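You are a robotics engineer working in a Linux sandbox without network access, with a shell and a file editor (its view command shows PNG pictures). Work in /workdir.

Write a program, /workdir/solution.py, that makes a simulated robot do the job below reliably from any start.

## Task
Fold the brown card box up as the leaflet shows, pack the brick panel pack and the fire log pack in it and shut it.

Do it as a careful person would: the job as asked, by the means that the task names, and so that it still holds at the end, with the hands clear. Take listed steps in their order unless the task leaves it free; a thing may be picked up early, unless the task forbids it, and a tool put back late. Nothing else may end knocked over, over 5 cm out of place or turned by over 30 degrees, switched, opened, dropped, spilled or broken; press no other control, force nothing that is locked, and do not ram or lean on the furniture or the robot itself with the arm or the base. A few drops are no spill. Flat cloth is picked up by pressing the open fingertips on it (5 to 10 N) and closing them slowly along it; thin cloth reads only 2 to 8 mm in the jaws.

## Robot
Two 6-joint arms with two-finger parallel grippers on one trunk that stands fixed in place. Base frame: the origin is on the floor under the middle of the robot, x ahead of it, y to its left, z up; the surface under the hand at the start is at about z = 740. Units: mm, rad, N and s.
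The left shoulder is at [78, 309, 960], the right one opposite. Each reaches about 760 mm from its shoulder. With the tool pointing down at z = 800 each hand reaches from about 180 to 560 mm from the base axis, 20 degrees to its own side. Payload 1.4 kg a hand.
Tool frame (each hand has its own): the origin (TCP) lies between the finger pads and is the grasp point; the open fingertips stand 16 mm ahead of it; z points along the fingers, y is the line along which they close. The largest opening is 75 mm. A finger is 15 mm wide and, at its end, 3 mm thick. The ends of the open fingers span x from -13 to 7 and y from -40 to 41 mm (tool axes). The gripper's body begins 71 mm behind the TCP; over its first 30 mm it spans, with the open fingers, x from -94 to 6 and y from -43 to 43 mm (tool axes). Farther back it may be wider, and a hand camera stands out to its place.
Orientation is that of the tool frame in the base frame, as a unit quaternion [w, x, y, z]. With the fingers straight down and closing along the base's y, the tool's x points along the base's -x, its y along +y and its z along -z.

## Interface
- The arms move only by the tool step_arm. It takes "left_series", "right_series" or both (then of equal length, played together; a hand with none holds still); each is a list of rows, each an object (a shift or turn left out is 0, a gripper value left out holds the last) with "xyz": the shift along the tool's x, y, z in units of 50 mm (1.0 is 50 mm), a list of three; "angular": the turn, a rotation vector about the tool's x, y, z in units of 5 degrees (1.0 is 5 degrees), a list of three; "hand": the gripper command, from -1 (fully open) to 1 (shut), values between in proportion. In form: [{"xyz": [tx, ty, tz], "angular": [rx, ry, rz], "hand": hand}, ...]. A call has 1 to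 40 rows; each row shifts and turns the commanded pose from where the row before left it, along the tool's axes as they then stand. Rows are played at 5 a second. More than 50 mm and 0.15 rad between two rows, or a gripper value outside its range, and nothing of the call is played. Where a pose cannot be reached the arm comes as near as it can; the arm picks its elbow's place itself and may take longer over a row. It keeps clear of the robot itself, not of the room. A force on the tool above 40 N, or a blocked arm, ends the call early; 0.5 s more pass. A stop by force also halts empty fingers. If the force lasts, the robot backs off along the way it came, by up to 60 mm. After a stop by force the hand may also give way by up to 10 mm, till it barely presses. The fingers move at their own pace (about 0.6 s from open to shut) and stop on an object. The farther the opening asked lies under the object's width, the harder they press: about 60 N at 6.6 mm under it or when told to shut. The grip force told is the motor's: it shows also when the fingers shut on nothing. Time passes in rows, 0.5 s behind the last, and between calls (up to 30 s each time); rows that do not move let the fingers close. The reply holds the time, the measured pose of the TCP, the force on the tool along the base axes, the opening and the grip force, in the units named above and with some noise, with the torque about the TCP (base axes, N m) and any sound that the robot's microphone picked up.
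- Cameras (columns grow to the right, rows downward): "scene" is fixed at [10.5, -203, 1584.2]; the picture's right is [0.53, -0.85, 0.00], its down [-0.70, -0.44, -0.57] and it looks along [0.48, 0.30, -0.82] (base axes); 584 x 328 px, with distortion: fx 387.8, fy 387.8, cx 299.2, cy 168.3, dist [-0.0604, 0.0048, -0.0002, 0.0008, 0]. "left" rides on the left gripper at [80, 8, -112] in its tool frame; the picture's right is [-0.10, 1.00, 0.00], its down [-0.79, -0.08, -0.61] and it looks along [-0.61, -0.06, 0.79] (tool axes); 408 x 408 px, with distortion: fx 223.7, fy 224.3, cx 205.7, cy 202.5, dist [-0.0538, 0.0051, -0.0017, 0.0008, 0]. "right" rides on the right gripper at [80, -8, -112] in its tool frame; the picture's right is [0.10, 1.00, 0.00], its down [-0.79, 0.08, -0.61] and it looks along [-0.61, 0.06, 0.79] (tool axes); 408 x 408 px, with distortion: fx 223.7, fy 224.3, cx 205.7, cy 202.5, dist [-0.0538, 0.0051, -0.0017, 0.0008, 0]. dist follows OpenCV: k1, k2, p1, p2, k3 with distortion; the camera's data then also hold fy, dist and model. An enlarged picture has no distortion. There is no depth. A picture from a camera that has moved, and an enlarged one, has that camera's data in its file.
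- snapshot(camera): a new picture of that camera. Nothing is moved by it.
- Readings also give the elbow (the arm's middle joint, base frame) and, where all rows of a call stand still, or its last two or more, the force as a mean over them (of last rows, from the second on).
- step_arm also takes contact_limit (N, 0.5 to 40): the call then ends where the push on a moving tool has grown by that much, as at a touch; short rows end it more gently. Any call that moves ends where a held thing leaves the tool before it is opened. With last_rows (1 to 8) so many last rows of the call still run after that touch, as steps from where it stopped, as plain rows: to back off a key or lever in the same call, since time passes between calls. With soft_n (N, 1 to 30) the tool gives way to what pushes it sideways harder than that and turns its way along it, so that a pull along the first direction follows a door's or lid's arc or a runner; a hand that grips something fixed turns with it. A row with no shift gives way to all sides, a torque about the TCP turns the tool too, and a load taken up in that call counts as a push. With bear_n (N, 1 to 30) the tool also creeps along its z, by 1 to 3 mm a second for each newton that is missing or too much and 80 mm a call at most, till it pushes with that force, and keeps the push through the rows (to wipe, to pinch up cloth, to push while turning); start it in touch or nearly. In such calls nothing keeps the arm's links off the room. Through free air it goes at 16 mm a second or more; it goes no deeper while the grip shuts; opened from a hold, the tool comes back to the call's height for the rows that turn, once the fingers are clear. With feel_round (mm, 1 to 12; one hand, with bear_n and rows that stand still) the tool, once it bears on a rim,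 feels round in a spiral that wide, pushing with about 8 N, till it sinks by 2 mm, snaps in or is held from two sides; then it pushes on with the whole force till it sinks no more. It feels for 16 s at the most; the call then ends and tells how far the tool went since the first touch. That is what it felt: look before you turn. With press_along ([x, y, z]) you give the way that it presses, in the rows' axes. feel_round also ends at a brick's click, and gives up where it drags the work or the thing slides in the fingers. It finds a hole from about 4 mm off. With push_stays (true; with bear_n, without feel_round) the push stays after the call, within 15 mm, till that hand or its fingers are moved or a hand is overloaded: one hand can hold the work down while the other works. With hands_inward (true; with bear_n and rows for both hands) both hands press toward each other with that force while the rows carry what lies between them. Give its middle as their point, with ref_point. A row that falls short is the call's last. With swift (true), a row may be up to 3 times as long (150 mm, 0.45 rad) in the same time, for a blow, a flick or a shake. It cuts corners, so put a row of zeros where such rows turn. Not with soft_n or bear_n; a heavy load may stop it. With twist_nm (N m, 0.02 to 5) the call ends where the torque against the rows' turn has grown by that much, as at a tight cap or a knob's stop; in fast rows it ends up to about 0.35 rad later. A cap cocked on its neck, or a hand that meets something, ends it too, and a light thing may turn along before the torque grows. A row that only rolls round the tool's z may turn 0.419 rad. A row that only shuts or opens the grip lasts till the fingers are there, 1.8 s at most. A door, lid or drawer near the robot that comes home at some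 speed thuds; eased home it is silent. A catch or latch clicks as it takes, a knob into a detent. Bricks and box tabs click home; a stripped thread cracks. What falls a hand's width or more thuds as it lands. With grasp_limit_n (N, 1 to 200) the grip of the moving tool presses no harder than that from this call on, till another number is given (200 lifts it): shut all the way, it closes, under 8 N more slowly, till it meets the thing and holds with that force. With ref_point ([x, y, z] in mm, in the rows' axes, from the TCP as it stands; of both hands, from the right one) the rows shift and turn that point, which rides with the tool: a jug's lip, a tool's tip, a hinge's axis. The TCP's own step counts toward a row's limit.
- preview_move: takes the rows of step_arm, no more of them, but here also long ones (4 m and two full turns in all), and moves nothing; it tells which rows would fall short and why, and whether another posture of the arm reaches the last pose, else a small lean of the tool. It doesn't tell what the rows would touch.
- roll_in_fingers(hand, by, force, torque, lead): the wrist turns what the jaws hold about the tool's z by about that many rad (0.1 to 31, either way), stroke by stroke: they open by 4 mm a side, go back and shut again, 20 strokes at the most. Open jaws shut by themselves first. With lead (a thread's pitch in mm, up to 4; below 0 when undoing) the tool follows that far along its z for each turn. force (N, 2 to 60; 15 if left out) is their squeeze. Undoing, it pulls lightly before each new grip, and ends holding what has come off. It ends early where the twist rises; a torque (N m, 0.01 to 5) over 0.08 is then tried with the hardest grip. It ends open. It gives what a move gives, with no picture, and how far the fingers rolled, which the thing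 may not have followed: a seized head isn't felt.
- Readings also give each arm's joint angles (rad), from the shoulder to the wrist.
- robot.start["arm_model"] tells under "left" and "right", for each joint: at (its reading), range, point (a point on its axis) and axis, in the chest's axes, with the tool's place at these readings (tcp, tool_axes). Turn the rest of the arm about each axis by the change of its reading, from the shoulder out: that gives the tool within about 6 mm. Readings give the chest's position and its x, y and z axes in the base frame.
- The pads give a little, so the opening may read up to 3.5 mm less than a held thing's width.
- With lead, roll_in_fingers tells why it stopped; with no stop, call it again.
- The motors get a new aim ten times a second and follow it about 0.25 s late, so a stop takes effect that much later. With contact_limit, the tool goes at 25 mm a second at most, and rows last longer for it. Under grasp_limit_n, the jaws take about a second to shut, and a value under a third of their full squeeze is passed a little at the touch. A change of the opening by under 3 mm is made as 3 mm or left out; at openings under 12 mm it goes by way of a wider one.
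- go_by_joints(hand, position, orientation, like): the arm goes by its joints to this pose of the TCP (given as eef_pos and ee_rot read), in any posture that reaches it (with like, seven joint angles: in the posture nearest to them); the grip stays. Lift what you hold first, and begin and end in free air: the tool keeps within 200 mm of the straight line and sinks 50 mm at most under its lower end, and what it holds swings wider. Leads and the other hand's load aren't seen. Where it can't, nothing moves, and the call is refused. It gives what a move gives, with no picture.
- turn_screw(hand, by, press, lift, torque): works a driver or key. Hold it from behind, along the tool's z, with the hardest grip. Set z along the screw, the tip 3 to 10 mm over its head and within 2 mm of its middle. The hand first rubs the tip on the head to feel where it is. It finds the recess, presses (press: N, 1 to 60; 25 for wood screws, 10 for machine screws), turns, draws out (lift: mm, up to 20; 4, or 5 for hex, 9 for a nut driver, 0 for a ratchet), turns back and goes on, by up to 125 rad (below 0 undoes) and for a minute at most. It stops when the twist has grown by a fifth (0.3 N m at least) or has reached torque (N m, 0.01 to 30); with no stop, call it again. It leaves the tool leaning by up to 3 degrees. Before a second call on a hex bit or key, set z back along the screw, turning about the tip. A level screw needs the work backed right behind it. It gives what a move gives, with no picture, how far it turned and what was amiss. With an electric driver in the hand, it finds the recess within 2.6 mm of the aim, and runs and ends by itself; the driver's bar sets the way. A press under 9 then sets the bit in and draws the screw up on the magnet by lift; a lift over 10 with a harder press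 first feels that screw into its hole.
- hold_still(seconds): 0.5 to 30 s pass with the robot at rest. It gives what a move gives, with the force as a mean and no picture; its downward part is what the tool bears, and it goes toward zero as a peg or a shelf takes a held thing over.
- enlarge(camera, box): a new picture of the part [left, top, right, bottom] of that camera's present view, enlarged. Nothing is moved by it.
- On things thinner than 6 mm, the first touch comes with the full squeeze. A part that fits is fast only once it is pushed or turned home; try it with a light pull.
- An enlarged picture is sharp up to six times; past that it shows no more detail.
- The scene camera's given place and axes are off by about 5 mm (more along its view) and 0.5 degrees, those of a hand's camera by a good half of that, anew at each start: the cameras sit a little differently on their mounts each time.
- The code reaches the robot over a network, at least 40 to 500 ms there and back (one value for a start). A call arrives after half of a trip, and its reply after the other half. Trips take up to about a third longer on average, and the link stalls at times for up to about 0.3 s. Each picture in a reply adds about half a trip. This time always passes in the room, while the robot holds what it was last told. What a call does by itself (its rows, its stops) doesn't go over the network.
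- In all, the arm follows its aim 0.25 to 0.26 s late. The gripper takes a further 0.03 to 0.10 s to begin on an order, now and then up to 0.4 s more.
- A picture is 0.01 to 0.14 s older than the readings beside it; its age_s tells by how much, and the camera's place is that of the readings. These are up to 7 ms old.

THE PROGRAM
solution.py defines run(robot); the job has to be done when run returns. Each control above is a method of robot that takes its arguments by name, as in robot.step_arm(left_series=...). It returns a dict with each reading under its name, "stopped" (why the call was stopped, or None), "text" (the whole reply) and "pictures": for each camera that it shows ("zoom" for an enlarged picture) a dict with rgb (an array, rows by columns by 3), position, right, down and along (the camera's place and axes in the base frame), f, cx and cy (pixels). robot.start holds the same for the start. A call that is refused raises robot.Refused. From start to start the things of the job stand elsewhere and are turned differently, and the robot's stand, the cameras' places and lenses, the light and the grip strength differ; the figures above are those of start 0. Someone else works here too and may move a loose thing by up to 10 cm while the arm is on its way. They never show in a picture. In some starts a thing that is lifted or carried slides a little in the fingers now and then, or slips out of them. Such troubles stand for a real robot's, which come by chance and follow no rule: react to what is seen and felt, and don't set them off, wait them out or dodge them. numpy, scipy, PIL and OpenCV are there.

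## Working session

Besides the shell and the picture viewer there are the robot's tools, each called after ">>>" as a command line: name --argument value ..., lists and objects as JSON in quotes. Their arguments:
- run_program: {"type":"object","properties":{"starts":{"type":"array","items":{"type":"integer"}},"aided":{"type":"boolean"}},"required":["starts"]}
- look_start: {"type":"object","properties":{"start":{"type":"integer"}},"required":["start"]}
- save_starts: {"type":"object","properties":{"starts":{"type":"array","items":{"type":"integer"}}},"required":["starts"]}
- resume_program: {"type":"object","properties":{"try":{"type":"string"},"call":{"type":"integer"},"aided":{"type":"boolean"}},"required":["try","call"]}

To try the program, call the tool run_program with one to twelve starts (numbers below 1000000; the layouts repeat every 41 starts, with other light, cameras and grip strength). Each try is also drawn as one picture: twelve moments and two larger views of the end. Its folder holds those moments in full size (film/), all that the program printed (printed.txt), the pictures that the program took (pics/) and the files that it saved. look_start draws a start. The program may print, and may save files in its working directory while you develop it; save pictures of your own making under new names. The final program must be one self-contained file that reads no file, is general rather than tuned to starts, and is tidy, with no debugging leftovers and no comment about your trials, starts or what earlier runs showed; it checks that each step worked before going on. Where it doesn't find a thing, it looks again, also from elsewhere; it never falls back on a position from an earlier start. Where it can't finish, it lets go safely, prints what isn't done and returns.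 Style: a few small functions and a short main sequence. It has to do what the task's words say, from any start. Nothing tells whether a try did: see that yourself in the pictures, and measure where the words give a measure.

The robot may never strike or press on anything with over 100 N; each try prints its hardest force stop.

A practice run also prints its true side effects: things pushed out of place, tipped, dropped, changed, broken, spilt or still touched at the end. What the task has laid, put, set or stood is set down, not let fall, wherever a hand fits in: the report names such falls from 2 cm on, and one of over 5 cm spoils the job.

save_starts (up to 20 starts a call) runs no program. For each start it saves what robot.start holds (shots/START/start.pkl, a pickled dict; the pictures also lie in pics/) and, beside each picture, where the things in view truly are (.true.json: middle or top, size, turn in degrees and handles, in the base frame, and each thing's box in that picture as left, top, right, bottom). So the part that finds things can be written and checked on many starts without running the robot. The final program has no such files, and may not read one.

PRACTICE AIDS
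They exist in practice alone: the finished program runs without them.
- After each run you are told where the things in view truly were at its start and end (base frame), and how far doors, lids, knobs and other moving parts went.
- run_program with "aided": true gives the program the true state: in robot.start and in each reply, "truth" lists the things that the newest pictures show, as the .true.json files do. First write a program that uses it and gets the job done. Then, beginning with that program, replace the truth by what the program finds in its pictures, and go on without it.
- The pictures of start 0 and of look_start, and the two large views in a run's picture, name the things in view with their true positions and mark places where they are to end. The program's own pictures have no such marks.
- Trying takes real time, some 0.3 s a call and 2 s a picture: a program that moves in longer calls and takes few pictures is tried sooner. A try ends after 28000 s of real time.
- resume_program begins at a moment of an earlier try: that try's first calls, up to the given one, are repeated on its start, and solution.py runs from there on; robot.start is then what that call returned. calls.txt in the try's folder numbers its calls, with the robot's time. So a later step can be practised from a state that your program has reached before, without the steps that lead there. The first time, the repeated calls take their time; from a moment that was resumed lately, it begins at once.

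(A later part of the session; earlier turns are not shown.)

```bash
cd /workdir && cat src/50_fold.py src/90_main.py
```

```text
# ---------------------------------------------------------------- moving the box

def drag(cell, place, force=9):
    """Slide the flat blank to that place with both hands' fingers pressed on it."""
    start, grips = cell.place, {}
    count = int(max(np.linalg.norm((place - start)[:2]) / 10, abs(place[2] - start[2]) / 4)) + 2
    for arm in cell.arms:
        v = min(100, max(30, (cell.edge - 20 - start[1]) / cosd(start[2]))) if arm is cell.left else -110
        ends = []
        for cell.place in (place, start):
            ends.append(cell.turn @ within_reach(arm, cell.turn.T @ tool(0, 12 * arm.sign), vec(0, v, 0), vec(0, v, 85)))
        hold(arm, 0, v, cell.turn.T @ ends[1], 85, force)
        grips[arm] = (v, arm.meant()[1], ends[0])
    series = {arm: [] for arm in grips}
    for share in np.arange(1, count + 1) / count:
        cell.place = start + (place - start) * share
        for arm, (v, first, last) in grips.items():
            R = first @ rmat(rvec(first.T @ last) * share)
            p = cell.at(0, v, THICK - foremost(R, -UP)[2])
            series[arm] += arm.rows(arm.line([(p, R)], 50), force * (0.55 * unit(p - arm.meant()[0]) - UP))
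    cell.play(series, rest=2)
    cell.play({arm: arm.rows(arm.line([(arm.pose()[0] + UP * z, None) for z in (4, 12, 85)], 20)) for arm in grips})


def shift(cell, place):
    """Take the box by its right side wall and slide it to that place."""
    arm, p, places = cell.right, vec(0, -76.5, 30), np.linspace(cell.place, place, 13)

    def poses(R, offset=0):
        return [(placed([p + offset], at)[0], rz(at[2]) @ R) for at in places]

    leaning = [tool(-lean, -lean / 4) for lean in range(0, 40, 4)]
    R = next((R for R in leaning if arm.reaches(poses(R)) and arm.reaches(poses(R, vec(0, -12, 60))[::12])), leaning[-1])
    away(cell.left)
    go(arm, p - [0, 7, 0], R, 90, grip=60)
    arm.follow([(p, None, 0 * UP, 14)])
    if arm.clasp(25) > 0.8:
        arm.move(*poses(R), settle=True)
        cell.place = place
    arm.run([arm.goal], grip=36, rest=3)
    rise(arm, 90)


def bring(cell, place):
    """See to it that the box lies at that place [x, y, heading]."""
    for _ in range(4):
        if np.linalg.norm((cell.place - place)[:2]) < 15 and abs(cell.heading - place[2]) < 6:
            return
        (shift if cell.angles['right side'] > 60 else drag)(cell, place)
        look(cell)
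    raise Failed('the box could not be moved to its place')


# ---------------------------------------------------------------- folding

def sprung_back(angle):
    """Where a crease comes to rest after it was bent so far."""
    return max(0, 0.645 * (angle - 11))


def lift(arm, name, along, length, squeeze=11, force=3.8, tilt=0):
    """Raise a flap that lies flat: the lowest corner of one open finger presses on its edge and swings it up."""
    cell = arm.cell
    hinge, out, _ = crease(name, cell.angles, along)
    ahead = np.cross(out, UP) * np.sign(np.cross(out, UP) @ cell.turn[0])       # along the crease, away from the robot

    def radial(angle):
        return out * cosd(angle) + UP * sind(angle)

    for tilt in range(tilt, 30, 2):
        R = rmat(np.cross(UP, 7 * out - tilt * ahead) * np.pi / 180) @ cell.turn.T @ DOWN
        R = rmat(np.cross(ahead, out) * np.radians(min(tilt, 8))) @ R
        if arm.reaches([(cell.at(*hinge + length * radial(a) - 20 * out + 16 * ahead), cell.turn @ R) for a in (0, 60)]):
            break
    edge = vec(*hinge[:2], 0.4) + out * length - foremost(R, -UP, (20 * np.sign(R[:, 1] @ out),))
    go(arm, edge + 7 * out + 5 * UP, R, 85, grip=40)
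    arm.follow([(edge + 7 * out, None, -UP * down) for down in (1, 5)], pace=3, rest=2)
    edge[2] = cell.local(arm.pose()[0])[2]
    for inward, down in ((4, 3), (2, 6), (squeeze, 6)):
        arm.follow([(edge, None, -out * inward - UP * down)], pace=2, rest=2)
    centre, angle = cell.local(arm.pose()[0]) - length * out, 0
    for _ in range(9):
        arm.follow([(edge + length * (radial(angle + 12) - out), None, force * radial(angle + 90) - squeeze * radial(angle))], pace=50)
        p = cell.local(arm.pose()[0]) - centre
        if np.hypot(p[2], p @ out) < length - 10:
            break
        before, angle = angle, max(angle, np.degrees(np.arctan2(p[2], p @ out)))
        force *= 1.15 if angle < before + 7 else 1
        if angle > 42:
            break
    cell.angles[name] = max(cell.angles[name], sprung_back(angle))
    p = cell.local(arm.pose()[0])
    arm.follow([(p, None, 0 * UP), (p + 18 * out + 12 * UP, None, 0 * UP)])


def swing(arm, name, along, radius, first, last, force=0):
    """Push a flap round its crease with the shut fingers, from the first angle to the last; tells the way of the push."""
    (hinge, flat, square), R, steps = crease(name, arm.cell.angles, along), arm.cell.turn.T @ arm.meant()[1], []
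    for a in np.linspace(first, last, int(abs(last - first) / 8) + 2):
        across = square * cosd(a) - flat * sind(a)
        p = hinge + radius * (flat * cosd(a) + square * sind(a)) - across * (THICK / 2 + foremost(R, across) @ across)
        steps.append((p, R, across * force * min(1, abs(a - first) / 50)))
    arm.follow(steps)
    return across


def fold_flap(arm, name, along, length, leaning, lean, radius, last, seconds):
    """Lift a flap, get behind it and bend it so far beyond its place that it springs back to it.
    leaning(degrees) gives the tool's axes with the wrist leaning away from the crease."""
    cell = arm.cell
    hinge, flat, _ = crease(name, cell.angles, along)
    for _ in range(3):
        if cell.angles[name] < 14:
            lift(arm, name, along, length)
    behind = hinge + flat * (length + 11) + UP * 8
    go(arm, behind, within_reach(arm, leaning(lean), behind + UP * 65, hinge - flat * 35 + UP * 80), 75)
    arm.insist(swing(arm, name, along, radius, 12, last, 3), 3, 7)
    cell.wait(seconds)
    swing(arm, name, along, radius, last, last / 2)
    cell.angles[name] = sprung_back(last)
    rise(arm, 85)


def fold_side(cell, arm):
    s = arm.sign
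    hold(arm.other, 0, -32 * s, tool(-12, -17 * s))
    fold_flap(arm, arm.side + ' side', 0, 50.8, lambda lean: tool(0, lean * s), 20, 42, 139, 8)


def fold_wing(cell, arm):
    s = arm.sign
    hold(arm.other, 185, -40 * s, tool(-12, -17 * s), 85)
    fold_flap(arm, arm.side + ' wing', 182, 42.3, lambda lean: tool(0, lean * s), 14, 34, 154, 8)


def fold_tuck(cell):
    """The tuck is bent only part of the way, so that it later presses on the front wall and keeps the lid shut."""
    hold(cell.right, 150, 0, crosswise(0, -22), 85)
    fold_flap(cell.left, 'tuck', 0, 42.5, lambda lean: crosswise(0, lean), 20, 34, 100, 3)


def fold_ear(cell, arm, end):
    """Pinch an ear of a raised side and bend it in, while the other hand holds the box at its far end."""
    s, e, side, name = arm.sign, 1 if end == 'back' else -1, arm.side + ' side', f'{arm.side} {end} ear'

    def pose(lean, angle, tilt=84):
        R, t = panel_frames({side: tilt, name: angle})[name]
        x, z = vec(-e, 0, 0), vec(0, -s, 0)
        return R @ vec(90 * e, 106 * s, 1.4) + t, R @ np.c_[x, np.cross(z, x), z] @ ry(-lean)

    def reached(lean):
        return [a for a in range(0 if e > 0 else 35, 151, 5)
                if arm.reaches([(cell.at(*pose(lean, b)[0]), cell.turn @ pose(lean, a)[1]) for b in (a, a if a > 50 else 0)])]

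    lean = max((8, 12, 16) if e > 0 else (10, 5, 0), key=lambda lean: min(len(reached(lean)), 31 if e > 0 else 22))
    first, last = max(min(reached(lean), default=0), cell.angles[name]), max(reached(lean), default=0)
    if e > 0:
        hold(arm.other, -103, -45 * s, tool(-17, -25 * s, 90 * s), 90, 12)
    else:
        hold(arm.other, 135, -25 * s, tool(-10, -20 * s, 30 * s), 90, 12)
    go(arm, pose(lean, cell.angles[name], cell.angles[side])[0] + vec(0, 5 * s, 0), pose(lean, first)[1], 75, grip=66)
    arm.follow([(*pose(lean, first), 0 * UP, 10)], pace=8)
    if arm.clasp(20) > 0.8:
        arm.follow([(*pose(lean, a), 0 * UP) for a in np.linspace(first, last, 15)[1:]], pace=20)
        cell.wait(8)
        arm.follow([(*pose(lean, a, 86), 0 * UP) for a in np.linspace(last, last * 0.6, 5)[1:]], pace=20)
        cell.angles[name] = sprung_back(last)
    arm.run([arm.goal], grip=30, rest=2)
    rise(arm, 85)


def hold_floor(cell):
    hold(cell.left, 6, 32, crosswise(0, 24), 85)


def lift_front(cell):
    hold_floor(cell)
    lift(cell.right, 'front', 0, 106, squeeze=6, force=1.5, tilt=8)
    rise(cell.right, 110)


def far_finger(u, z, lean, opening=0, force=0, way=0):
    """The step that puts the right hand's finger that is nearer to the lid at (u, z)."""
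    return (vec(u - opening / 2 * cosd(lean), 0, z - opening / 2 * sind(lean)), crosswise(-8 * ramp(u, -40, -120), -lean),
            force * vec(cosd(way), 0, sind(way)), opening)


def raise_front(arm):
    """Push the lifted front wall up and tip its top and inner wall over."""
    go(arm, *far_finger(-185, 35, 20)[:2], 110)
    arc = [far_finger(-67 - 106 * cosd(a), 106 * sind(a) - 16, 20, 62 * (a > 55), 1.5, 90 - a) for a in (15, 25, 35, 45, 55, 60, 70, 80, 90)]
    for steps in ([far_finger(-185, 11, 20)] + arc[:5], arc[5:],
                  [far_finger(-48, 88, 20, 62, 3, -20), far_finger(-33, 78, 20, 62, 3.5, -45), far_finger(-24, 68, 24, 62, 4, -70)]):
        arm.follow(steps)


def raise_curled_front(arm):
    """The same for a wall that was rolled over before and has sprung back: the near finger pushes it up."""
    def near_finger(angle, gap, lean, opening, force=0):
        u, z = -64 - 40 * cosd(angle) - gap, 40 * sind(angle)
        return far_finger(u + opening * cosd(lean), z + opening * sind(lean), lean, opening, force, 90 - angle)

    front = arm.cell.angles['front']
    go(arm, *near_finger(front, 24, 40, 75)[:2], 110, grip=75)
    for angle, lean, opening in zip(np.linspace(front, 90, 4), (40, 40, 40, 36), (75, 75, 66, 54)):
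        arm.follow([near_finger(angle, 2, lean, opening, 2.5)])
    arm.follow([far_finger(-24, 57, 24, 46, 6, -65)], rest=2)


def roll_front(cell):
    """Raise the front wall and curl its top and inner wall over the ears, till the open jaws straddle them."""
    arm = cell.right
    hold_floor(cell)
    (raise_curled_front if cell.angles['top'] + cell.angles['inner'] > 45 else raise_front)(arm)
    cell.angles.update(front=90, top=90, inner=90)
    for angle, lean, force in ((-8, 24, 4), (8, 22, 6), (24, 19, 7), (40, 16, 7), (52, 13, 7), (60, 11, 5)):
        u, z = -57 + 31 * cosd(angle), 53 - 31 * sind(angle)
        for more in (0, 2, 4, 6)[:1 if angle < 30 else 4]:
            arm.follow([far_finger(u, z, lean, (u + 80) / cosd(lean), force + more, -80 if angle < 30 else -108)], rest=2)
            if (arm.pose()[0] - arm.meant()[0])[2] < 9:
                break
    arm.follow([far_finger(u, z, lean, 32, 1, -90)], rest=2)


def astride(lean, depth, gap, force):
    """The step that takes the front wall so deep between the right hand's jaws, with a gap before the far finger."""
    opening = (9.5 + depth * sind(lean) + gap) / cosd(lean)
    p = vec(-65.4, 0, 53.6) + opening / 2 * vec(cosd(lean), 0, -sind(lean)) - depth * vec(sind(lean), 0, cosd(lean))
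    return p, crosswise(0, lean), -force * UP, opening


def lock_front(cell):
    """Rock the hand so that it lifts the inner wall's tabs over the floor to just short of their slots;
    then squeeze the double wall and stroke it down till the tabs click home."""
    arm, clicks = cell.right, cell.clicks
    away(cell.left)
    for lean in (17, 20, 23):
        depth = min(35, 53.6 - cell.local(arm.pose()[0])[2])
        arm.follow([astride(turn, depth, 16, 1) for turn in (0, lean / 2, lean)], rest=2)
        depth = min(33, (53.6 - cell.local(arm.pose()[0])[2] - arm.grip / 2 * sind(lean)) / cosd(lean))
        for turn, force in ((lean, 4), (lean / 2, 2.5), (0, 0.5)):
            cell.play({arm: arm.rows_through([astride(turn, depth, 4, force)], 4)}, rest=3, grasp_limit_n=16)
        for grip, force in ((20, 2), (20, 13), (20, 20), (12, 27), (9, 28)):
            if cell.clicks == clicks and cell.local(arm.pose()[0])[2] > 8 and cell.last['right_gripper_width'] > 5:
                cell.play({arm: arm.rows_through([(*astride(0, depth, 0, force)[:3], 0)], 20)}, rest=3, grasp_limit_n=grip)
        for force in (12, 3):
            arm.follow([astride(0, depth, 0, force)[:3]], rest=2)
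        if cell.clicks > clicks or cell.last['right_gripper_width'] < 5:
            break
    arm.run([arm.goal], push=-UP, grip=19, rest=2)
    arm.run([arm.goal], grip=40, rest=3)
    rise(arm, 80)


def fold_front(cell):
    roll_front(cell)
    lock_front(cell)


def level_front(cell):
    arm, p = cell.right, vec(-57.5, 0, 55)
    away(cell.left)
    go(arm, p + 6 * UP, crosswise(0, 0, 90), 75)
    for force in (2, 12, 20, 26):
        arm.follow([(p - 2 * UP, None, -UP * force)], pace=3, rest=2)
    arm.follow([(p, None, -10 * UP), (p, None, 0 * UP), (p + 12 * UP, None, 0 * UP)])


def press_ear(cell, arm):
    """Bend a back ear all the way in, now that the front wall holds its side: the back wall would jam under its tip."""
    s, name = arm.sign, arm.side + ' back ear'
    hold(arm.other, 2, -28 * s, tool(-6, -15 * s), 85)
    go(arm, vec(105, 52 * s, 37), tool(-4, 20 * s), 85)
    arm.insist(swing(arm, name, 112 * s, 42, 55, 147, 1.5), 1.5, 4)
    cell.wait(8)
    swing(arm, name, 112 * s, 42, 147, 80)
    cell.angles[name] = sprung_back(147)
    rise(arm, 85)


# ---------------------------------------------------------------- shutting

def steady(cell):
    """The right hand presses on the front wall, leaning out of the lid's way."""
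    R = crosswise(-14, -44)
    p = vec(-60.5, 0, 53.6) - foremost(R, -UP) * [1, 0, 1]
    go(cell.right, p + 6 * UP, R, 80)
    cell.right.follow([(p, None, -UP * force) for force in (1, 5, 10)], pace=4)


def raise_lid(cell):
    """Pinch the tuck and lift the lid by it, so that the back wall's crease gives and a finger fits under the lid."""
    arm, bend = cell.left, cell.angles['tuck']

    def tuck(angle, along=16):
        back, turn = 0.92 * angle, min(angle + bend, 114)
        p = vec(64, 0, 1.4) + sum(r * vec(cosd(a), 0, sind(a)) for r, a in ((51, back), (118, angle), (along, turn)))
        return p, ry(90 - turn) @ crosswise(-26), vec(cosd(angle), 0, sind(angle)) * min(1.5, angle / 10)

    steady(cell)
    go(arm, *tuck(0, 55)[:2], 90, grip=28)
    arm.follow([tuck(0, 18)], pace=8)
    arm.clasp(20)
    arm.follow([tuck(angle) for angle in (5, 12, 22, 32, 42, 52, 62, 70)])
    cell.wait(5)
    arm.follow([(*tuck(angle)[:2], 0 * UP) for angle in (60, 50, 40, 32)])
    arm.run([arm.goal], grip=30, rest=2)
    arm.follow([(*tuck(32, 65)[:2], 0 * UP)])
    cell.angles['back'] = 26


def on_lid(back, lid, along, force, lean=33, opening=68):
    """The step that puts the leading finger of the open left hand on the outside of the lid."""
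    inward, ahead = vec(-sind(back + lid), 0, cosd(back + lid)), vec(-cosd(lean), 0, sind(lean))
    p = vec(64 + 51 * cosd(back) + along * cosd(back + lid), 0, 1.4 + 51 * sind(back) + along * sind(back + lid)) - inward * 1.4
    return p - ahead * (opening / 2 + (3 if ahead @ inward > 0 else 0)), crosswise(0, lean), inward * force, opening


def on_tuck(slope, bend, force, gap=0):
    """The step that puts the right hand's fingers on the outside of the tuck, with the back wall upright."""
    R, inward = crosswise(-14, -38), vec(-sind(slope + bend), 0, cosd(slope + bend))
    p = vec(66 + 118 * cosd(slope) + 27 * cosd(slope + bend), 0, 52.2 + 118 * sind(slope) + 27 * sind(slope + bend))
    return p - inward * (1.4 + gap + foremost(R, inward) @ inward), R, inward * force


def shut_lid(cell):
    """The left hand swings the lid over and down; the right one bends the tuck in behind the front wall."""
    left, right = cell.arms
    steady(cell)
    go(left, vec(290, 0, 32), crosswise(0, 33), 135, grip=68)
    for steps in ([(18, 2, 112, 0), (28, 4, 100, 0.5)], [(42, 7, 88, 1), (56, 11, 76, 1)], [(70, 17, 65, 1.5), (82, 25, 62, 2)],
                  [(89, 35, 61, 2)], [(90, 46, 60, 2)], [(90, 56, 60, 2)]):
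        left.follow([on_lid(*step) for step in steps], pace=8, rest=2)
    cell.angles.update(back=90, lid=60)
    right.follow([(vec(-66, 0, 58), None, 0 * UP), (vec(-100, 0, 66), None, 0 * UP), (vec(-100, 0, 105), on_tuck(0, 0, 0)[1], 0 * UP)])
    left.follow([on_lid(90, 64, 60, 2)], pace=8, rest=2)
    right.follow([on_tuck(154, 58, 0, gap=12)])
    right.settle()
    for slope, bend, force, counter in ((154, 62, 0.5, 0), (154, 78, 1.5, 0.5), (154, 92, 2.5, 1.5), (155, 105, 3.5, 2.5), (161, 104, 3.5, 2.5)):
        p, R, push, _ = on_lid(90, slope - 90, 60, 1.5, 33 - (slope - 154) * 0.8)
        cell.play({left: left.rows_through([(p, R, push - [counter, 0, 0])], 4),
                   right: right.rows_through([on_tuck(slope, bend, force)], 4)}, rest=2)
    left.follow([on_lid(90, 77, 60, 3, 23)], pace=4, rest=2)
    right.follow([(vec(-70, 0, 64), None, 0 * UP), (vec(-100, 0, 70), None, 0 * UP)], pace=6)
    away(right)
    left.follow([on_lid(90, 90, 62, 3, 15)], pace=4, rest=2)
    left.follow([on_lid(90, 90, 62, 4.5, 15)], rest=25)
    cell.angles.update(lid=90, tuck=88)
    left.follow([on_lid(90, 90, 62, 0, 15), (vec(45, 0, 80), None, 0 * UP), (vec(80, 0, 160), None, 0 * UP)], pace=5)


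# ---------------------------------------------------------------- the job

def fold(cell, place, least, action, *arguments):
    """Do the action with the box at that place, till a look shows the panels folded at least so far (name: angle)."""
    for _ in range(5):
        try:
            bring(cell, place)
            action(cell, *arguments)
        except Failed as trouble:
            print(trouble)
            let_go(cell)
        look(cell, least)
        if all(cell.angles[name] >= angle for name, angle in least.items()):
            return
    raise Failed(f'the {" and ".join(least)} would not stay folded')


def set_out(cell):
    """Find everything, slide the packs aside and the blank to where both hands can work on it."""
    calibrate(cell)
    post(cell.left, 320, 260, 0, 20)
    cell.edge = left_edge(peer(cell.left))
    views = survey(cell)
    cell.middle = float(np.clip(cell.edge - 260, 0, 75))
    for name in PACKS:
        find_pack(cell, name, views)
    away(cell.left)
    cell.obstacles = map_obstacles(cell, views + overview(cell))
    y = min(30, cell.edge - 292)
    tall = cell.obstacles[(cell.obstacles[:, 2] > TABLE + 110) & (cell.obstacles[:, 1] > y - 300)]
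    cell.lengthwise, cell.crosswise = vec(390, cell.middle, 0), vec(372, y, 90)
    cell.drawn_back = vec(np.clip(tall[:, 0].min(initial=999) - 135, 330, 372), y, 90)
    away(cell.left)
    for name, aside in zip(sorted(PACKS, key=lambda name: cell.packs[name][0] + cell.packs[name][1]), (410, 310)):
        park(cell, name, y - aside)
    look(cell)
    bring(cell, cell.lengthwise)
    calibrate(cell)


def fold_up(cell):
    """The leaflet's steps 2 to 6."""
    left, right = cell.arms
    for arm in (right, left):
        fold(cell, cell.lengthwise, {arm.side + ' side': 60}, fold_side, arm)
    for arm, end in ((left, 'back'), (right, 'back'), (right, 'front'), (left, 'front')):
        fold(cell, cell.lengthwise, {f'{arm.side} {end} ear': 50}, fold_ear, arm, end)
    fold(cell, cell.drawn_back, {'front': 14}, lift_front)
    fold(cell, cell.drawn_back, {'front': 80, 'top': 60, 'inner': 70}, fold_front)
    fold(cell, cell.drawn_back, {'front': 80}, level_front)
    cell.angles.update({'left side': 89, 'right side': 89, 'front': 90, 'top': 90, 'inner': 90})
    near = vec(310, np.clip(cell.edge - 242, 0, 100), 0)
    for arm in (right, left):
        fold(cell, near, {arm.side + ' back ear': 80}, press_ear, arm)
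    for arm in (right, left):
        fold(cell, near, {arm.side + ' wing': 72}, fold_wing, arm)
    fold(cell, cell.crosswise, {'tuck': 40}, fold_tuck)


def fill(cell):
    for name in sorted(PACKS, key=lambda name: -cell.packs[name][1]):
        pack(cell, name, 27 if name == 'brick panel pack' else -29)


def shut(cell):
    fold(cell, cell.crosswise, {'back': 14}, raise_lid)
    fold(cell, cell.crosswise, {'back': 80, 'lid': 80}, shut_lid)


def run(robot):
    cell = Cell(robot)
    steps = {'setting out': set_out, 'folding the box': fold_up, 'packing': fill, 'shutting the lid': shut}
    try:
        for name, step in list(steps.items()):
            step(cell)
            del steps[name]
        print('The box is folded, packed and shut.')
    except Failed as trouble:
        let_go(cell)
        print(f'Not done: {", ".join(steps)} ({trouble}).')
```

```bash
cd /workdir && cat mk.sh lg.sh lgs.sh mv.sh drys.sh dry.sh; cat dev/harness.py; cat dev/sub.py; ls dev runs | head -150
```

```text
#!/bin/bash
# mk.sh "box pack map" STOP [run-prefix checkpoint] ; EXTRA=file adds dev code
cd /workdir
CK=None
if [ -n "$3" ]; then D=$(ls -d /workdir/runs/$3 /workdir/runs/$3_* 2>/dev/null | head -1); CK="'$D/ck_$4.pkl'"; echo "$(basename $D) $(grep "checkpoint $4 " $D/log.txt)"; fi
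{ cat src/*.py; echo; echo "CK=$CK; AID='$1'; STOP=${2:-99}; RETRY=${RETRY:-0}"; cat dev/harness.py $EXTRA; } > solution.py
python3 -m py_compile solution.py
#!/bin/bash
cat $(ls -d /workdir/runs/$1 /workdir/runs/$1_* 2>/dev/null | head -1)/log.txt | sed -E 's/\[ +/[/g; s/ +/ /g; s/ \]/]/g'
#!/bin/bash
# lgs.sh run: compact log; only angles that changed since the last note
./lg.sh $1 | python3 -c "
import sys,re
last={}
for l in sys.stdin:
    l=l.rstrip()
    if l.startswith(' >') or l.startswith(' #'):
        d=dict(re.findall(r' (\w+)=(-?\d+)',l)); h=re.sub(r' \w+=-?\d+','',l)
        ch=[f'{k}={d.get(k,0)}' for k in sorted({*d,*last}) if abs(int(d.get(k,0))-int(last.get(k,0)))>2]
        for k in {*d,*last}:
            if abs(int(d.get(k,0))-int(last.get(k,0)))>2: last[k]=d.get(k,0)
        l=h[:230]+' '+' '.join(ch)
    l=l.replace('== checkpoint','ck').replace('. ',' ').replace('.]',']')
    print(l.strip(),end=' |\n' if l.startswith('ck') else '; ')
print()"
#!/bin/bash
# mv.sh run pattern [keep-regex]: calls, with only the angles that match
d=$(ls -d /workdir/runs/$1 /workdir/runs/$1_* 2>/dev/null | head -1)
grep -E "$2" $d/moves.txt | python3 -c "
import sys,re
keep=sys.argv[1]
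for l in sys.stdin:
    l=re.sub(r' (\w+)=-?\d+',lambda m:m.group(0) if re.fullmatch(keep,m.group(1)) else '',l.rstrip()); l=re.sub(r' \d+s ([a-z_]+)\S*',r' \1',l,count=1); print(l[:200])" "${3:-.*}"
#!/bin/bash
cd /workdir; printf '%s\n' "$@" | xargs -P2 -I{} sh -c 'S={} ./dry.sh > /tmp/dry_{}.txt'
for s in "$@"; do echo "-- $s"; grep '^ >\|^!!\|^Failed\|Error' /tmp/dry_$s.txt | sed -E "s/'left-[a-z]* back ear': [6-9],? ?//; s/'[a-z]*-J6': [89],? ?//g; s/'left-tuck': 0, 'left-right wing': 7//" | grep -v '[^E] {}$' | awk '!s[$0]++' | cut -c1-200 | head -12; done
#!/bin/bash
cd /workdir; export OMP_NUM_THREADS=1 OPENBLAS_NUM_THREADS=1; cat solution.py dev/fake.py > /tmp/dry_$$.py; python3 /tmp/dry_$$.py | sed -E 's/\[ +/[/g; s/ +/ /g; s/ \]/]/g'; rm /tmp/dry_$$.py
import pickle, os, sys, time, copy
np.set_printoptions(suppress=True, precision=1, linewidth=220)
LOG=open('log.txt','w') if '/runs/' in os.getcwd() else sys.stdout
def log(*a): print(*a,file=LOG,flush=True)
_print=print
def print(*a,**k):
    if 'file' in k: return _print(*a,**k)
    log('!!',*a)
    if LOG is not sys.stdout: _print(*[str(x)[:150] for x in a])
LONG={'front wall':'front','wall top':'top','inner wall':'inner','back wall':'back','lid flap':'tuck','left lid wing':'left wing','right lid wing':'right wing'}
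def short(n): return ''.join(w[0] for w in n.split()).upper() if ' ' in n else n
def true_state(T):
    b=T.get('brown card box'); ang={LONG.get(n[15:],n[15:]):t['now'] for n,t in T.items() if n.startswith('brown card box ') and 'now' in t}
    return b and vec(*b['centre'][:2],(b['yaw']+90+180)%360-180),ang,{n:vec(*T[n]['centre'][:2],T[n]['yaw']) for n in PACKS if n in T}
def tru(T):
    p,ang,_=true_state(T)
    if p is None: return ''
    t=T['brown card box']['tilt']
    return f"box({p[0]:.0f},{p[1]:.0f};{p[2]:.0f}{' tilt%s'%t if t else ''}) "+' '.join(f'{short(n)}={a:.0f}' for n,a in sorted(ang.items()) if abs(a)>0.6)
class Spy:
    def __init__(s,robot): s._r=robot; s.start=robot.start; s.Refused=robot.Refused; s.n=0; s.cell=None; s.T={}; s.take(robot.start); s.calls=open('moves.txt','w') if LOG is not sys.stdout else None
    def take(s,r): s.T.update({t['name']:t for t in r.get('truth') or []})
    def __getattr__(s,name):
        def f(**kw):
            r=getattr(s._r,name)(**kw); s.n+=1; c=s.cell; s.take(r)
            ex=' | '.join(l for l in r['text'].split('\n') if not l.startswith(('left_','right_','chest','time','left joints','right joints','taken')))
            if name not in('snapshot','enlarge') and c is not None and s.calls:
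                c.last=r; fr=sys._getframe(1); names=[]
                while fr: names.append(fr.f_code.co_name); fr=fr.f_back
                names=[n for n in names[:-4] if n not in('experiment','play','run','g','follow','move','fold','fold_up')]
                o=f"#{s.n} {r['time']:.0f}s {'<'.join(names[:3])}"
                for a in c.arms:
                    if a.side+'_series' in kw:
                        p,R=a.pose(); o+=f" {a.side[0].upper()}{c.local(p)} e{(p-a.meant()[0])@c.turn} w{r[a.side+'_gripper_width']}"
                o=re.sub(r' +',' ',o).replace('[ ','[').replace(' ]',']')
                _print(o,tru(s.T),*[f"{n[0]}{s.T[n]['centre']}{s.T[n]['yaw']:.0f}/{s.T[n]['tilt']}" for n in PACKS if n in s.T and set(names)&{'park','pack'}],ex,file=s.calls,flush=True)
                if (ex or r['stopped']) and 'left the tool' not in ex: log(' ',o,ex[:200])
            return r
        return f
def freeze(c):
    d={k:v for k,v in c.__dict__.items() if k not in('robot','left','right','arms','last','sessions')}
    return d,[{k:v for k,v in a.__dict__.items() if k!='cell'} for a in c.arms]
def checkpoint(c,name):
    if FAKE(c): return
    pickle.dump((c.robot.n,freeze(c),{k:v for k,v in c.last.items() if k!='pictures'},c.robot.T),open(f'ck_{name}.pkl','wb')); log(f'== checkpoint {name} call {c.robot.n}',f"{c.last['time']:.0f}s")
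def melt(state):
    d,arms=state; c=Cell.__new__(Cell); c.__dict__.update(copy.deepcopy(d)); c.sessions=[]; c.arms=[]
    for a in arms: A=Arm.__new__(Arm); A.__dict__.update(a); A.cell=c; c.arms.append(A)
    c.left,c.right=c.arms=tuple(c.arms)
    return c
def thaw(robot,path):
    n,state,last,T=pickle.load(open(path,'rb')); c=melt(state); c.robot=robot; c.last=last
    if robot is not None: robot.n=n; robot.T={**T,**robot.T}
    return c
FAKE=lambda c:'Fake' in type(c.robot._r).__name__
def note(c,s): log(' >',s,f"#{c.robot.n}",tru(c.robot.T))
def run(robot):
    spy=Spy(robot); c=thaw(spy,CK) if CK else Cell(spy); spy.cell=c
    try: experiment(c)
    except Exception:
        import traceback; log(traceback.format_exc()[-(120 if 'Failed: ' in traceback.format_exc()[-120:] else 700):])
        if not FAKE(c): note(c,'end'); let_go(c)
# ---- vision records
NREC=[0]
def record(c,func,views,args):
    NREC[0]+=1; vs=[dict(side=v.arm and v.arm.side,joints=v.joints,pose=v.pose,hidden=np.packbits(v.hidden),pic=v.pic) for v in views]
    pickle.dump((func,vs,args,freeze(c),c.robot.T),open(f'v{NREC[0]:03d}_{func}.pkl','wb')); return f'v{NREC[0]}'
def load(path):
    func,vs,args,state,T=pickle.load(open(path,'rb')); c=melt(state); views=[]
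    for d in vs:
        v=View.__new__(View); v.pic,v.pose,v.joints=d['pic'],d['pose'],d['joints']; v.arm=d['side'] and getattr(c,d['side'])
        h,w=v.pic['rgb'].shape[:2]; v.hidden=np.unpackbits(d['hidden'])[:h*w].reshape(h,w); v.measure(c.white,d['side'] or 'scene'); views.append(v)
    return c,views,args,T
REAL={n:globals()[n] for n in('locate_box','locate_pack','left_edge','map_obstacles','solve_calibration','fit_flat')}
def box_error(c,T,names):
    p,ang,_=true_state(T)
    if p is None: return f'{c.place} '+' '.join(f'{short(n)}={c.angles[n]:.0f}' for n in names)
    return f"d{np.r_[-c.local(vec(*p[:2],TABLE))[:2],c.heading-p[2]]} "+' '.join(f'{short(n)}={c.angles[n]:.0f}/{ang.get(n,-99):.0f}' for n in names)
def rod(c): return vec(*c.robot.T['brass tie rod']['centre'][:2])
def locate_box(c,views,names=(),**kw):
    if FAKE(c):
        if not getattr(c,'found',0): c.place=true_state(c.robot.T)[0]; c.found=1
        return 1
    tag=record(c,'box',views,(list(names),kw)); r=REAL['locate_box'](c,views,names,**kw); log('   box',tag,f'{r:.2f}',box_error(c,c.robot.T,names))
    if 'box' in AID: c.place,ang,_=true_state(c.robot.T); c.angles.update(ang); return 1
    return r
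def locate_pack(c,views,name,centre,reach):
    t=true_state(c.robot.T)[2].get(name)
    if FAKE(c): c.packs.setdefault(name,t); return True
    tag=record(c,'pack',views,(name,centre,reach)); r=REAL['locate_pack'](c,views,name,centre,reach); p=c.packs.get(name)
    log('   pack',tag,name[:4],r,f'{c.seen:.2f}',p if t is None or not r else f'{t} d{np.r_[p[:2]-t[:2],(p[2]-t[2]+90)%180-90]}')
    if 'pack' in AID and t is not None: c.packs[name]=t; return np.abs(t[:2]-centre[:2]).max()<=reach
    return r
def left_edge(view):
    c=view.arm.cell
    if FAKE(c): return rod(c)[1]+531
    tag=record(c,'edge',[view],()); r=REAL['left_edge'](view); log('   edge',tag,r); return r
def fake_obstacles(r):
    P=[block(np.arange(-25,26,5),np.arange(-25,26,5),range(5,45,10)),block((-8,0,8),(-8,0,8),range(5,190,10))]
    for x,y in ((-23,-111),(41,-109),(105,-112),(98,2),(70,-271),(-22,-433)): P.append(block(np.arange(-16,17,8)+x,np.arange(-36,37,8)+y,range(5,70,10)))
    P.append(block(np.arange(-35,130,10),np.arange(-370,-170,10),(5,15)))
    return np.vstack(P)+vec(*r,TABLE)
def map_obstacles(c,views):
    if FAKE(c): return fake_obstacles(rod(c))
    tag=record(c,'map',views,()); r=REAL['map_obstacles'](c,views); log('   map',tag,len(r),'brass tie rod' in c.robot.T and rod(c))
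    if 'map' in AID: c.edge=rod(c)[1]+531; c.middle=float(np.clip(c.edge-260,0,75)); return fake_obstacles(rod(c))
    return r
def fit_flat(c,view): return 1 if FAKE(c) else REAL['fit_flat'](c,view)
def solve_calibration(c,sessions):
    if FAKE(c): return 0
    global PLACE_SPREAD
    if 'box' in AID: PLACE_SPREAD=(0.3,0.3,0.3)
    tag=record(c,'calib',[v for v,_ in sessions[-1][1]],[(p,[(v.arm.side,v.joints,f) for v,f in l]) for p,l in sessions])
    r=REAL['solve_calibration'](c,sessions); log('   calib',tag,len(sessions[-1][1]),f'{r:.2f}',box_error(c,c.robot.T,())); return r
COUNT=[0]
def staged(f):
    def g(c,*a):
        COUNT[0]+=1
        if COUNT[0]<=getattr(c,'done',0): return
        if COUNT[0]>STOP: raise SystemError('stop')
        f(c,*a); c.done=COUNT[0]; checkpoint(c,COUNT[0])
    return g
def noted(f):
    def g(c,*a,**k):
        try: return f(c,*a,**k)
        finally: note(getattr(c,'cell',c),f.__name__+' '+' '.join(getattr(x,'side',x) for x in a if isinstance(x,(str,Arm))))
    return g
for n in('set_out','fold','pack'): globals()[n]=staged(globals()[n])
for n in('lift','fold_side','fold_wing','fold_tuck','fold_ear','lift_front','roll_front','lock_front','level_front','press_ear','raise_lid','shut_lid','drag','shift','slide_pack','put_in','calibrate','survey'): globals()[n]=noted(globals()[n])
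TRIES=[0]
_look=look
def look(c,names=()):
    _look(c,names)
    if isinstance(names,dict) and not all(c.angles[n]>=a for n,a in names.items()):
        TRIES[0]+=1
        if TRIES[0]>int(os.environ.get('RETRY',RETRY)): raise SystemError('retry')
def experiment(c):
    try:
        set_out(c); fold_up(c); fill(c); shut(c); note(c,'DONE')
    except SystemError: log('stopped')
def sub(f,a,b,n=1):
    p='/workdir/'+(f if '/' in f else 'src/'+f); s=open(p).read(); assert s.count(a)>=1,(f,a); assert n!=1 or s.count(a)==1,(f,a,s.count(a)); open(p,'w').write(s.replace(a,b))
dev:
base0.py
base1.py
e1.py
e10.py
e2.py
e3.py
e4.py
e5.py
e6.py
e7.py
e8.py
e9.py
fake.py
fake_old.py
flatfit.py
g1.py
g2.py
h1.py
h2.py
harness.py
harness_old.py
kin.py
model.py
plot.py
s1.py
s2.py
s3.py
s4.py
s5.py
s6.py
s7.py
sheet.py
sub.py
v1.py
v2.py
v3.py
v4.py
x1.py

runs:
002_start0
003_start0
004_start0
005_start0
006_start0
006_start14
006_start15
007_start0
008_start0
009_start0
010_start0
011_start0
012_start0
013_start0
014_start0
015_start0
016_start0
017_start0
018_start0
019_start0
020_start0
021_start0
022_start0
023_start0
024_start0
025_start0
026_start0
027_start0
028_start0
029_start0
030_start0
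031_start0
032_start0
033_start0
034_start0
035_start0
036_start0
037_start0
038_start0
039_start0
040_start0
041_start0
042_start0
043_start0
044_start0
045_start0
046_start0
047_start0
048_start0
049_start0
050_start0
051_start0
052_start0
053_start0
054_start0
055_start0
056_start0
057_start0
058_start0
058_start13
058_start9
059_start9
060_start9
061_start13
062_start13
063_start13
064_start13
065_start13
066_start1
066_start17
066_start2
```

```bash
cd /workdir && ./lgs.sh 066_start2 | cut -c1-900; echo; ./mv.sh 066_start2 'roll_front|lock_front|level_front' 'front|top|inner|LS|RS|LFE|RFE' | cut -c1-170
```

```text
box v1 0.80 d[-7.7 -1 -0.5]; calib v2 12 0.73 d[-0.1 5.4 1.1]; > calibrate #70 box(410,29;33); edge v3 214.0; > survey #85 box(410,29;33); pack v4 bric True 0.68 [583 -103 -12] d[0 6 2.6]; pack v5 fire True 0.65 [537 -213 -56] d[4 5.2 2.2]; map v6 17108 [555 -359]; pack v7 fire True 0.44 [537 -213 -56] d[1 4.2 -1.5]; > slide_pack fire log pack #107 box(410,29;33); pack v8 fire True 0.43 [329 -491 -101] d[1.5 3 1]; pack v9 bric True 0.80 [583 -103 -12] d[-1 2.5 -1]; > slide_pack brick panel pack #123 box(410,29;33); pack v10 bric True 0.87 [318 -389 -51] d[2 2.2 1.5]; box v11 0.90 d[-0.1 7.2 1.4]; > drag #140 box(399,-10;4); box v12 0.89 d[-3.4 6.8 0.8]; box v13 0.88 d[-1.6 5.1 0.5]; calib v14 12 0.87 d[-2.2 4.4 0.6]; > calibrate #219 box(399,-10;4); ck 1 call 219 410s |
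> lift right side #238 box(399,-10;4) RS=19; > fold_side right #247 box(399,-10;4) RS=80; box v15 0.89 d[-1.3 3.3 0.6] RS=78/80; ck 2 call 254 482s |
> lift left side #271 box(399,-10;4) LS=32; > fold_side left #282 box(399,-11;4) LS=81; box v16 0.90 d[-2.1 5.4 0.6] LS=80/81; ck 3 call 289 554s |
> fold_ear left back #307 box(398,-10;4) LBE=86; box v17 0.89 d[-2.2 4.9 0.6] LBE=83/86; ck 4 call 314 613s |
> fold_ear right back #332 box(397,-11;4) RBE=77; box v18 0.89 d[-1.7 4.9 0.4] RBE=78/77; ck 5 call 339 673s |
> fold_ear right front #359 box(397,-11;4) RFE=89; box v19 0.89 d[-1.6 5.9 0.6] RFE=90/89; ck 6 call 366 740s |
> fold_ear left front #384 box(397,-11;4) LFE=90; box v20 0.89 d[-2.3 3.4 0.4] LFE=90/90; ck 7 call 391 803s |
> shift #404 box(373,-75;89); box v21 0.89 d[4 1 1.2]; > lift front #428 box(373,-75;90) front=9; > lift_front #429 box(373,-75;90); box v22 0.89 d[3 1.5 0.2] front=9/9; > lift front #454 box(373,-75;90); > lift_front #455 box(373,-75;90); box v23 0.89 d[4 1.5 0] front=12/11; > lift front #478 box(373,-75;90); > lift_front #479 box(373,-75;90); box v24 0.89 d[4 1.5 0] front=12/11; > lift front #504 box(372,-74;90) front=13; > lift_front #505 box(372,-74;90); box v25 0.89 d[4 1.5 0] front=14/13; ck 8 call 511 1026s |
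> roll_front #537 box(372,-74;90) LS=89 RS=89 front=88 inner=73 top=83; #560 1120s lock_front<fold_front R[-59.3 3.1 15.6] e[1.4 3.1 -5] w9.0 heard: click, click LBE=0 LFE=0 LS=0 RBE=0 RFE=0 RS=0 front=0 inner=0 top=0; > lock_front #565 box(376,-71;90) LBE=85 LFE=90 LS=89 RBE=76 RFE=90 RS=89 front=90 inner=100 top=79; box v26 0.86 d[5 3.5 0] front=88/90 top=90/79 inner=90/100; ck 9 call 571 1136s |
> level_front #583 box(376,-71;90) inner=89 top=90; box v27 0.85 d[3 3 0] front=89/89; ck 10 call 589 1166s |
> shift #600 box(314,-4;0); box v28 0.90 d[-2 4.5 0]; > press_ear right #621 box(314,-3;0) RBE=95; box v29 0.89 d[-1.5 3 0] RBE=94/95; ck 11 call 628 1252s |
> press_ear left #641 box(314,-3;0) LBE=95; box v30 0.89 d[-1 3.5 0] LBE=93/95; ck 12 call 648 1300s |
> lift right wing #664 box(314,-3;0) RW=4; > lift right wing #678 box(314,-3;0) RW=52; > fold_wing right #687 box(314,-3;0) RW=93; box v31 0.89 d[-2 4.5 0] RW=92/93; ck 13 call 694 1394s |
> lift left wing #714 box(315,-1;-1) LW=38 RW=88; > fold_wing left #714 box(315,-1;-1); !! the left arm cannot reach [498 17 798]; box v32 0.89 d[-5.1 4.9 0] LW=38/38; > fold_wing left #742 box(316,-3;-1) LW=42; box v33 0.89 d[-3.1 2.9 1] LW=41/42; > fold_wing left #766 box(315,-3;-2); box v34 0.89 d[-4.6 3.9 1] LW=40/42; > fold_wing left #790 box(315,-3;-2) LW=92; box v35 0.89 d[-3.6 3.4 1] LW=88/92; ck 14 call 797 1620s |
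> shift #809 box(373,-82;90); box v36 0.89 d[3.5 1 -0.2]; > lift tuck #836 box(373,-83;90) tuck=49; > fold_tuck #846 box(373,-83;90) tuck=59; box v37 0.89 d[4 0 0] tuck=57/59; ck 15 call 853 1728s |
pack v38 bric True 0.88 [318 -389 -51] d[3.8 0.8 0.5]; > put_in brick panel pack #873 box(375,-83;90); box v39 0.82 d[3.5 1 0]; pack v40 bric True 0.88 [350 -84 88] d[-1.5 4.5 -1.5]; ck 16 call 886 1795s |
pack v41 fire True 0.84 [329 -491 -101] d[4 2 2.1]; > put_in fire log pack #911 box(375,-83;90); box v42 0.73 d[3.5 2 -0.2]; pack v43 fire True 0.66 [402 -83 -91] d[-2 4.5 -1]; ck 17 call 924 1865s |
> raise_lid #942 box(374,-83;90 tilt2); box v44 0.74 d[4 0.5 0.2] back=22/21; ck 18 call 948 1920s |
> shut_lid #985 box(375,-83;89) LBE=90 RBE=90 back=88 lid=94 tuck=86; box v45 0.89 d[3.5 1.5 0.8] back=86/88 lid=91/94; ck 19 call 990 2010s |
> DONE #990 box(375,-83;89); 

#518 hold L[11.5 36.6 -2.2] e[5.5 4.6 -6.2] w0.0 box(372,-74;90) front=13 LFE=89 LS=81 RFE=89 RS=81
#520 go R[-183.5 -2. 36.] e[1.5 -2. 1.] w0.0 box(372,-74;90) front=13 LFE=89 LS=81 RFE=89 RS=81
#525 raise_front R[-132.9 -1.2 72.3] e[-5.1 -1.2 1.5] w0.0 box(372,-74;90) front=41 inner=8 LFE=89 LS=81 RFE=89 RS=81 top=10
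#526 raise_front R[-95.3 -0.8 81.1] e[0.9 -0.8 1.7] w62.0 box(372,-74;90) front=86 inner=6 LFE=89 LS=81 RFE=89 RS=81 top=7
#527 raise_front R[-54.6 1.2 53.3] e[-2.2 1.2 -2.1] w62.0 box(372,-74;90) front=93 inner=13 LFE=108 LS=81 RFE=108 RS=81 top=57
#528 roll_front R[-52.5 0.7 50.3] e[0.7 0.7 5.] w59.1 box(372,-74;90) front=93 inner=16 LFE=109 LS=82 RFE=109 RS=81 top=59
#529 roll_front R[-52.8 0.3 46.3] e[0.3 0.3 8.4] w59.0 box(372,-74;90) front=92 inner=31 LFE=109 LS=82 RFE=109 RS=83 top=54
#530 roll_front R[-51.3 -0.2 44.9] e[3. -0.2 13.3] w54.1 box(372,-74;90) front=92 inner=34 LFE=108 LS=84 RFE=109 RS=84 top=57
#531 roll_front R[-50.9 0.2 43.9] e[5.7 0.2 17.5] w49.4 box(372,-74;90) front=92 inner=38 LFE=108 LS=85 RFE=109 RS=85 top=56
#532 roll_front R[-51.4 -0.1 42.7] e[5.2 -0.1 16.3] w49.5 box(372,-74;90) front=92 inner=44 LFE=107 LS=85 RFE=108 RS=86 top=54
#533 roll_front R[-53.1 0.5 40.6] e[3.5 0.5 14.2] w49.6 box(372,-74;90) front=91 inner=52 LFE=106 LS=86 RFE=107 RS=86 top=50
#534 roll_front R[-54.2 0.7 38.4] e[2.4 0.7 12.1] w49.7 box(372,-74;90) front=91 inner=60 LFE=105 LS=86 RFE=106 RS=87 top=46
#535 roll_front R[-67. 5.6 10.8] e[-8.1 5.6 -13.] w44.9 box(372,-74;90) front=88 inner=77 LFE=90 LS=89 RFE=90 RS=89 top=84
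#536 roll_front R[-64.7 5.1 12.2] e[-4. 5.1 -10.2] w40.1 box(372,-74;90) front=88 inner=77 LFE=90 LS=89 RFE=90 RS=89 top=84
#537 roll_front R[-56.7 4.9 15.5] e[0.6 4.9 -7.6] w32.5 box(372,-74;90) front=88 inner=73 LFE=90 LS=89 RFE=90 RS=89 top=83
#540 lock_front R[-54.7 0.1 15.6] e[3. 0.1 1.] w37.2 box(379,-73;90) front=90 inner=76 LFE=92 LS=88 RFE=92 RS=88 top=80
#541 lock_front R[-58.8 -0.6 15.5] e[4.7 -0.7 -3.] w24.2 box(379,-71;90) front=90 inner=99 LFE=91 LS=88 RFE=91 RS=88 top=72
#542 lock_front R[-59.9 -0. 14.3] e[1.2 -0. -5.3] w17.2 box(379,-70;90) front=90 inner=106 LFE=90 LS=88 RFE=90 RS=88 top=71 stopped in row 5 (right hand): the held thing 
#543 lock_front R[-59.2 1.1 13.6] e[1.9 1.1 -6.] w17.1 box(379,-71;90) front=90 inner=107 LFE=90 LS=88 RFE=90 RS=88 top=70
#544 lock_front R[-58.8 -0.1 18.9] e[-0.1 -0.1 -1.7] w12.3 box(379,-74;90 tilt2) front=90 inner=106 LFE=90 LS=88 RFE=90 RS=88 top=69
#545 lock_front R[-60.3 -0.3 17.7] e[0.3 -0.3 -2.9] w8.8 box(380,-74;90 tilt1) front=90 inner=110 LFE=90 LS=88 RFE=90 RS=88 top=70
#546 lock_front R[-61.8 1. 12.1] e[-1.2 1. -8.6] w8.8 box(380,-74;90) front=90 inner=109 LFE=90 LS=88 RFE=90 RS=88 top=71
#547 lock_front R[-61.8 1. 12.1] e[-1.2 1. -8.6] w8.8 box(379,-74;90) front=90 inner=109 LFE=90 LS=88 RFE=90 RS=88 top=72
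#548 lock_front R[-62.1 0.8 11.3] e[-1.5 0.8 -9.3] w8.8 box(379,-74;90) front=90 inner=107 LFE=90 LS=88 RFE=90 RS=88 top=73
#549 lock_front R[-62.1 0.7 11.] e[-1.5 0.7 -9.6] w8.8 box(379,-74;90) front=90 inner=105 LFE=90 LS=89 RFE=90 RS=89 top=75
#550 lock_front R[-61.7 0.7 12.5] e[-1.1 0.7 -8.1] w8.8 box(380,-74;90) front=90 inner=105 LFE=90 LS=89 RFE=90 RS=89 top=75
#551 lock_front R[-61.3 1.2 15.4] e[-0.6 1.2 -5.2] w8.8 box(379,-75;90 tilt1) front=90 inner=105 LFE=90 LS=89 RFE=90 RS=89 top=75
#552 lock_front R[-55.9 -0.2 15.2] e[2.8 -0.2 1.3] w40.0 box(379,-70;90) front=90 inner=105 LFE=90 LS=88 RFE=90 RS=88 top=74
#553 lock_front R[-61.5 -1.3 9.7] e[2.8 -1.3 -8.3] w28.1 box(379,-69;90) front=90 inner=105 LFE=90 LS=88 RFE=90 RS=88 top=74
#554 lock_front R[-60.8 0.2 14.] e[0.8 0.2 -5.4] w19.4 box(378,-71;89) front=90 inner=105 LFE=90 LS=88 RFE=90 RS=88 top=74
#555 lock_front R[-57.5 1.6 19.6] e[1.1 1.6 -1.] w14.3 box(376,-72;89) front=90 inner=106 LFE=90 LS=88 RFE=90 RS=88 top=73
#556 lock_front R[-57.9 1.2 19.6] e[2.7 1.2 -1.] w8.9 box(376,-71;90) front=90 inner=106 LFE=90 LS=88 RFE=90 RS=88 top=74
#557 lock_front R[-58.1 1. 18.9] e[2.5 1. -1.7] w8.9 box(376,-71;90) front=90 inner=106 LFE=90 LS=88 RFE=90 RS=88 top=74
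#558 lock_front R[-58.5 1.6 17.8] e[2.1 1.6 -2.8] w8.9 box(376,-71;90) front=90 inner=106 LFE=90 LS=88 RFE=90 RS=88 top=75
#559 lock_front R[-59.4 3.3 16.1] e[1.3 3.3 -4.5] w9.0 box(376,-71;90) front=90 inner=101 LFE=90 LS=89 RFE=90 RS=89 top=80
#560 lock_front R[-59.3 3.1 15.6] e[1.4 3.1 -5.] w9.0 box(376,-71;90) front=90 inner=100 LFE=90 LS=89 RFE=90 RS=89 top=80 heard: click, click
#561 lock_front R[-57.7 1.1 18.] e[2.9 1.1 -2.6] w9.0 box(376,-71;90) front=90 inner=100 LFE=90 LS=89 RFE=90 RS=89 top=80
#562 lock_front R[-57.7 2. 19.7] e[3. 2. -0.9] w9.0 box(376,-71;90) front=90 inner=100 LFE=90 LS=89 RFE=90 RS=89 top=80
#563 lock_front R[-57.8 2.3 21.9] e[2.9 2.3 1.3] w19.0 box(376,-71;90) front=90 inner=100 LFE=90 LS=89 RFE=90 RS=89 top=79
#564 lock_front R[-57.4 2.2 22.6] e[3.3 2.2 2.] w40.0 box(376,-71;90) front=90 inner=100 LFE=90 LS=89 RFE=90 RS=89 top=79
#565 rise R[-57.5 1.3 81.8] e[3.1 1.3 1.8] w40.0 box(376,-71;90) front=90 inner=100 LFE=90 LS=89 RFE=90 RS=89 top=79
#573 travel R[-55.7 -0.9 76.5] e[1.8 -0.9 1.5] w30.0 box(376,-71;90) front=90 inner=100 LFE=90 LS=89 RFE=90 RS=89 top=79
#574 go R[-57.3 0.8 62.7] e[0.2 0.8 1.7] w12.0 box(376,-71;90) front=90 inner=100 LFE=90 LS=89 RFE=90 RS=89 top=79
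#575 settle R[-55.6 -1.5 61.7] e[1.9 -1.5 0.7] w0.0 box(376,-71;90) front=90 inner=100 LFE=90 LS=89 RFE=90 RS=89 top=79
#576 settle R[-55.2 -1.2 61.6] e[2.3 -1.2 0.6] w0.0 box(376,-71;90) front=90 inner=100 LFE=90 LS=89 RFE=90 RS=89 top=79
#577 settle R[-57.1 1.6 61.1] e[0.4 1.6 0.1] w0.0 box(376,-71;90) front=90 inner=100 LFE=90 LS=89 RFE=90 RS=89 top=79
#578 settle R[-58.3 0.6 61.1] e[-0.8 0.6 0.1] w0.0 box(376,-71;90) front=90 inner=100 LFE=90 LS=89 RFE=90 RS=89 top=79
#579 level_front R[-57.8 0.9 55.1] e[-0.3 0.9 2.1] w0.0 box(376,-71;90) front=90 inner=100 LFE=90 LS=89 RFE=90 RS=89 top=79
#580 level_front R[-57.9 1.9 53.9] e[-0.4 1.9 0.9] w0.0 box(376,-71;90) front=90 inner=100 LFE=90 LS=89 RFE=90 RS=89 top=79
#581 level_front R[-57.9 2.5 52.8] e[-0.4 2.5 -0.2] w0.0 box(376,-71;90) front=90 inner=95 LFE=90 LS=89 RFE=90 RS=89 top=84
#582 level_front R[-58.3 4.9 50.] e[-0.8 4.9 -3.] w0.0 box(376,-71;90) front=90 inner=89 LFE=90 LS=89 RFE=90 RS=89 top=90
#583 level_front R[-58.6 2.1 68.6] e[-1.1 2.1 1.6] w0.0 box(376,-71;90) front=89 inner=89 LFE=90 LS=89 RFE=90 RS=89 top=90
```

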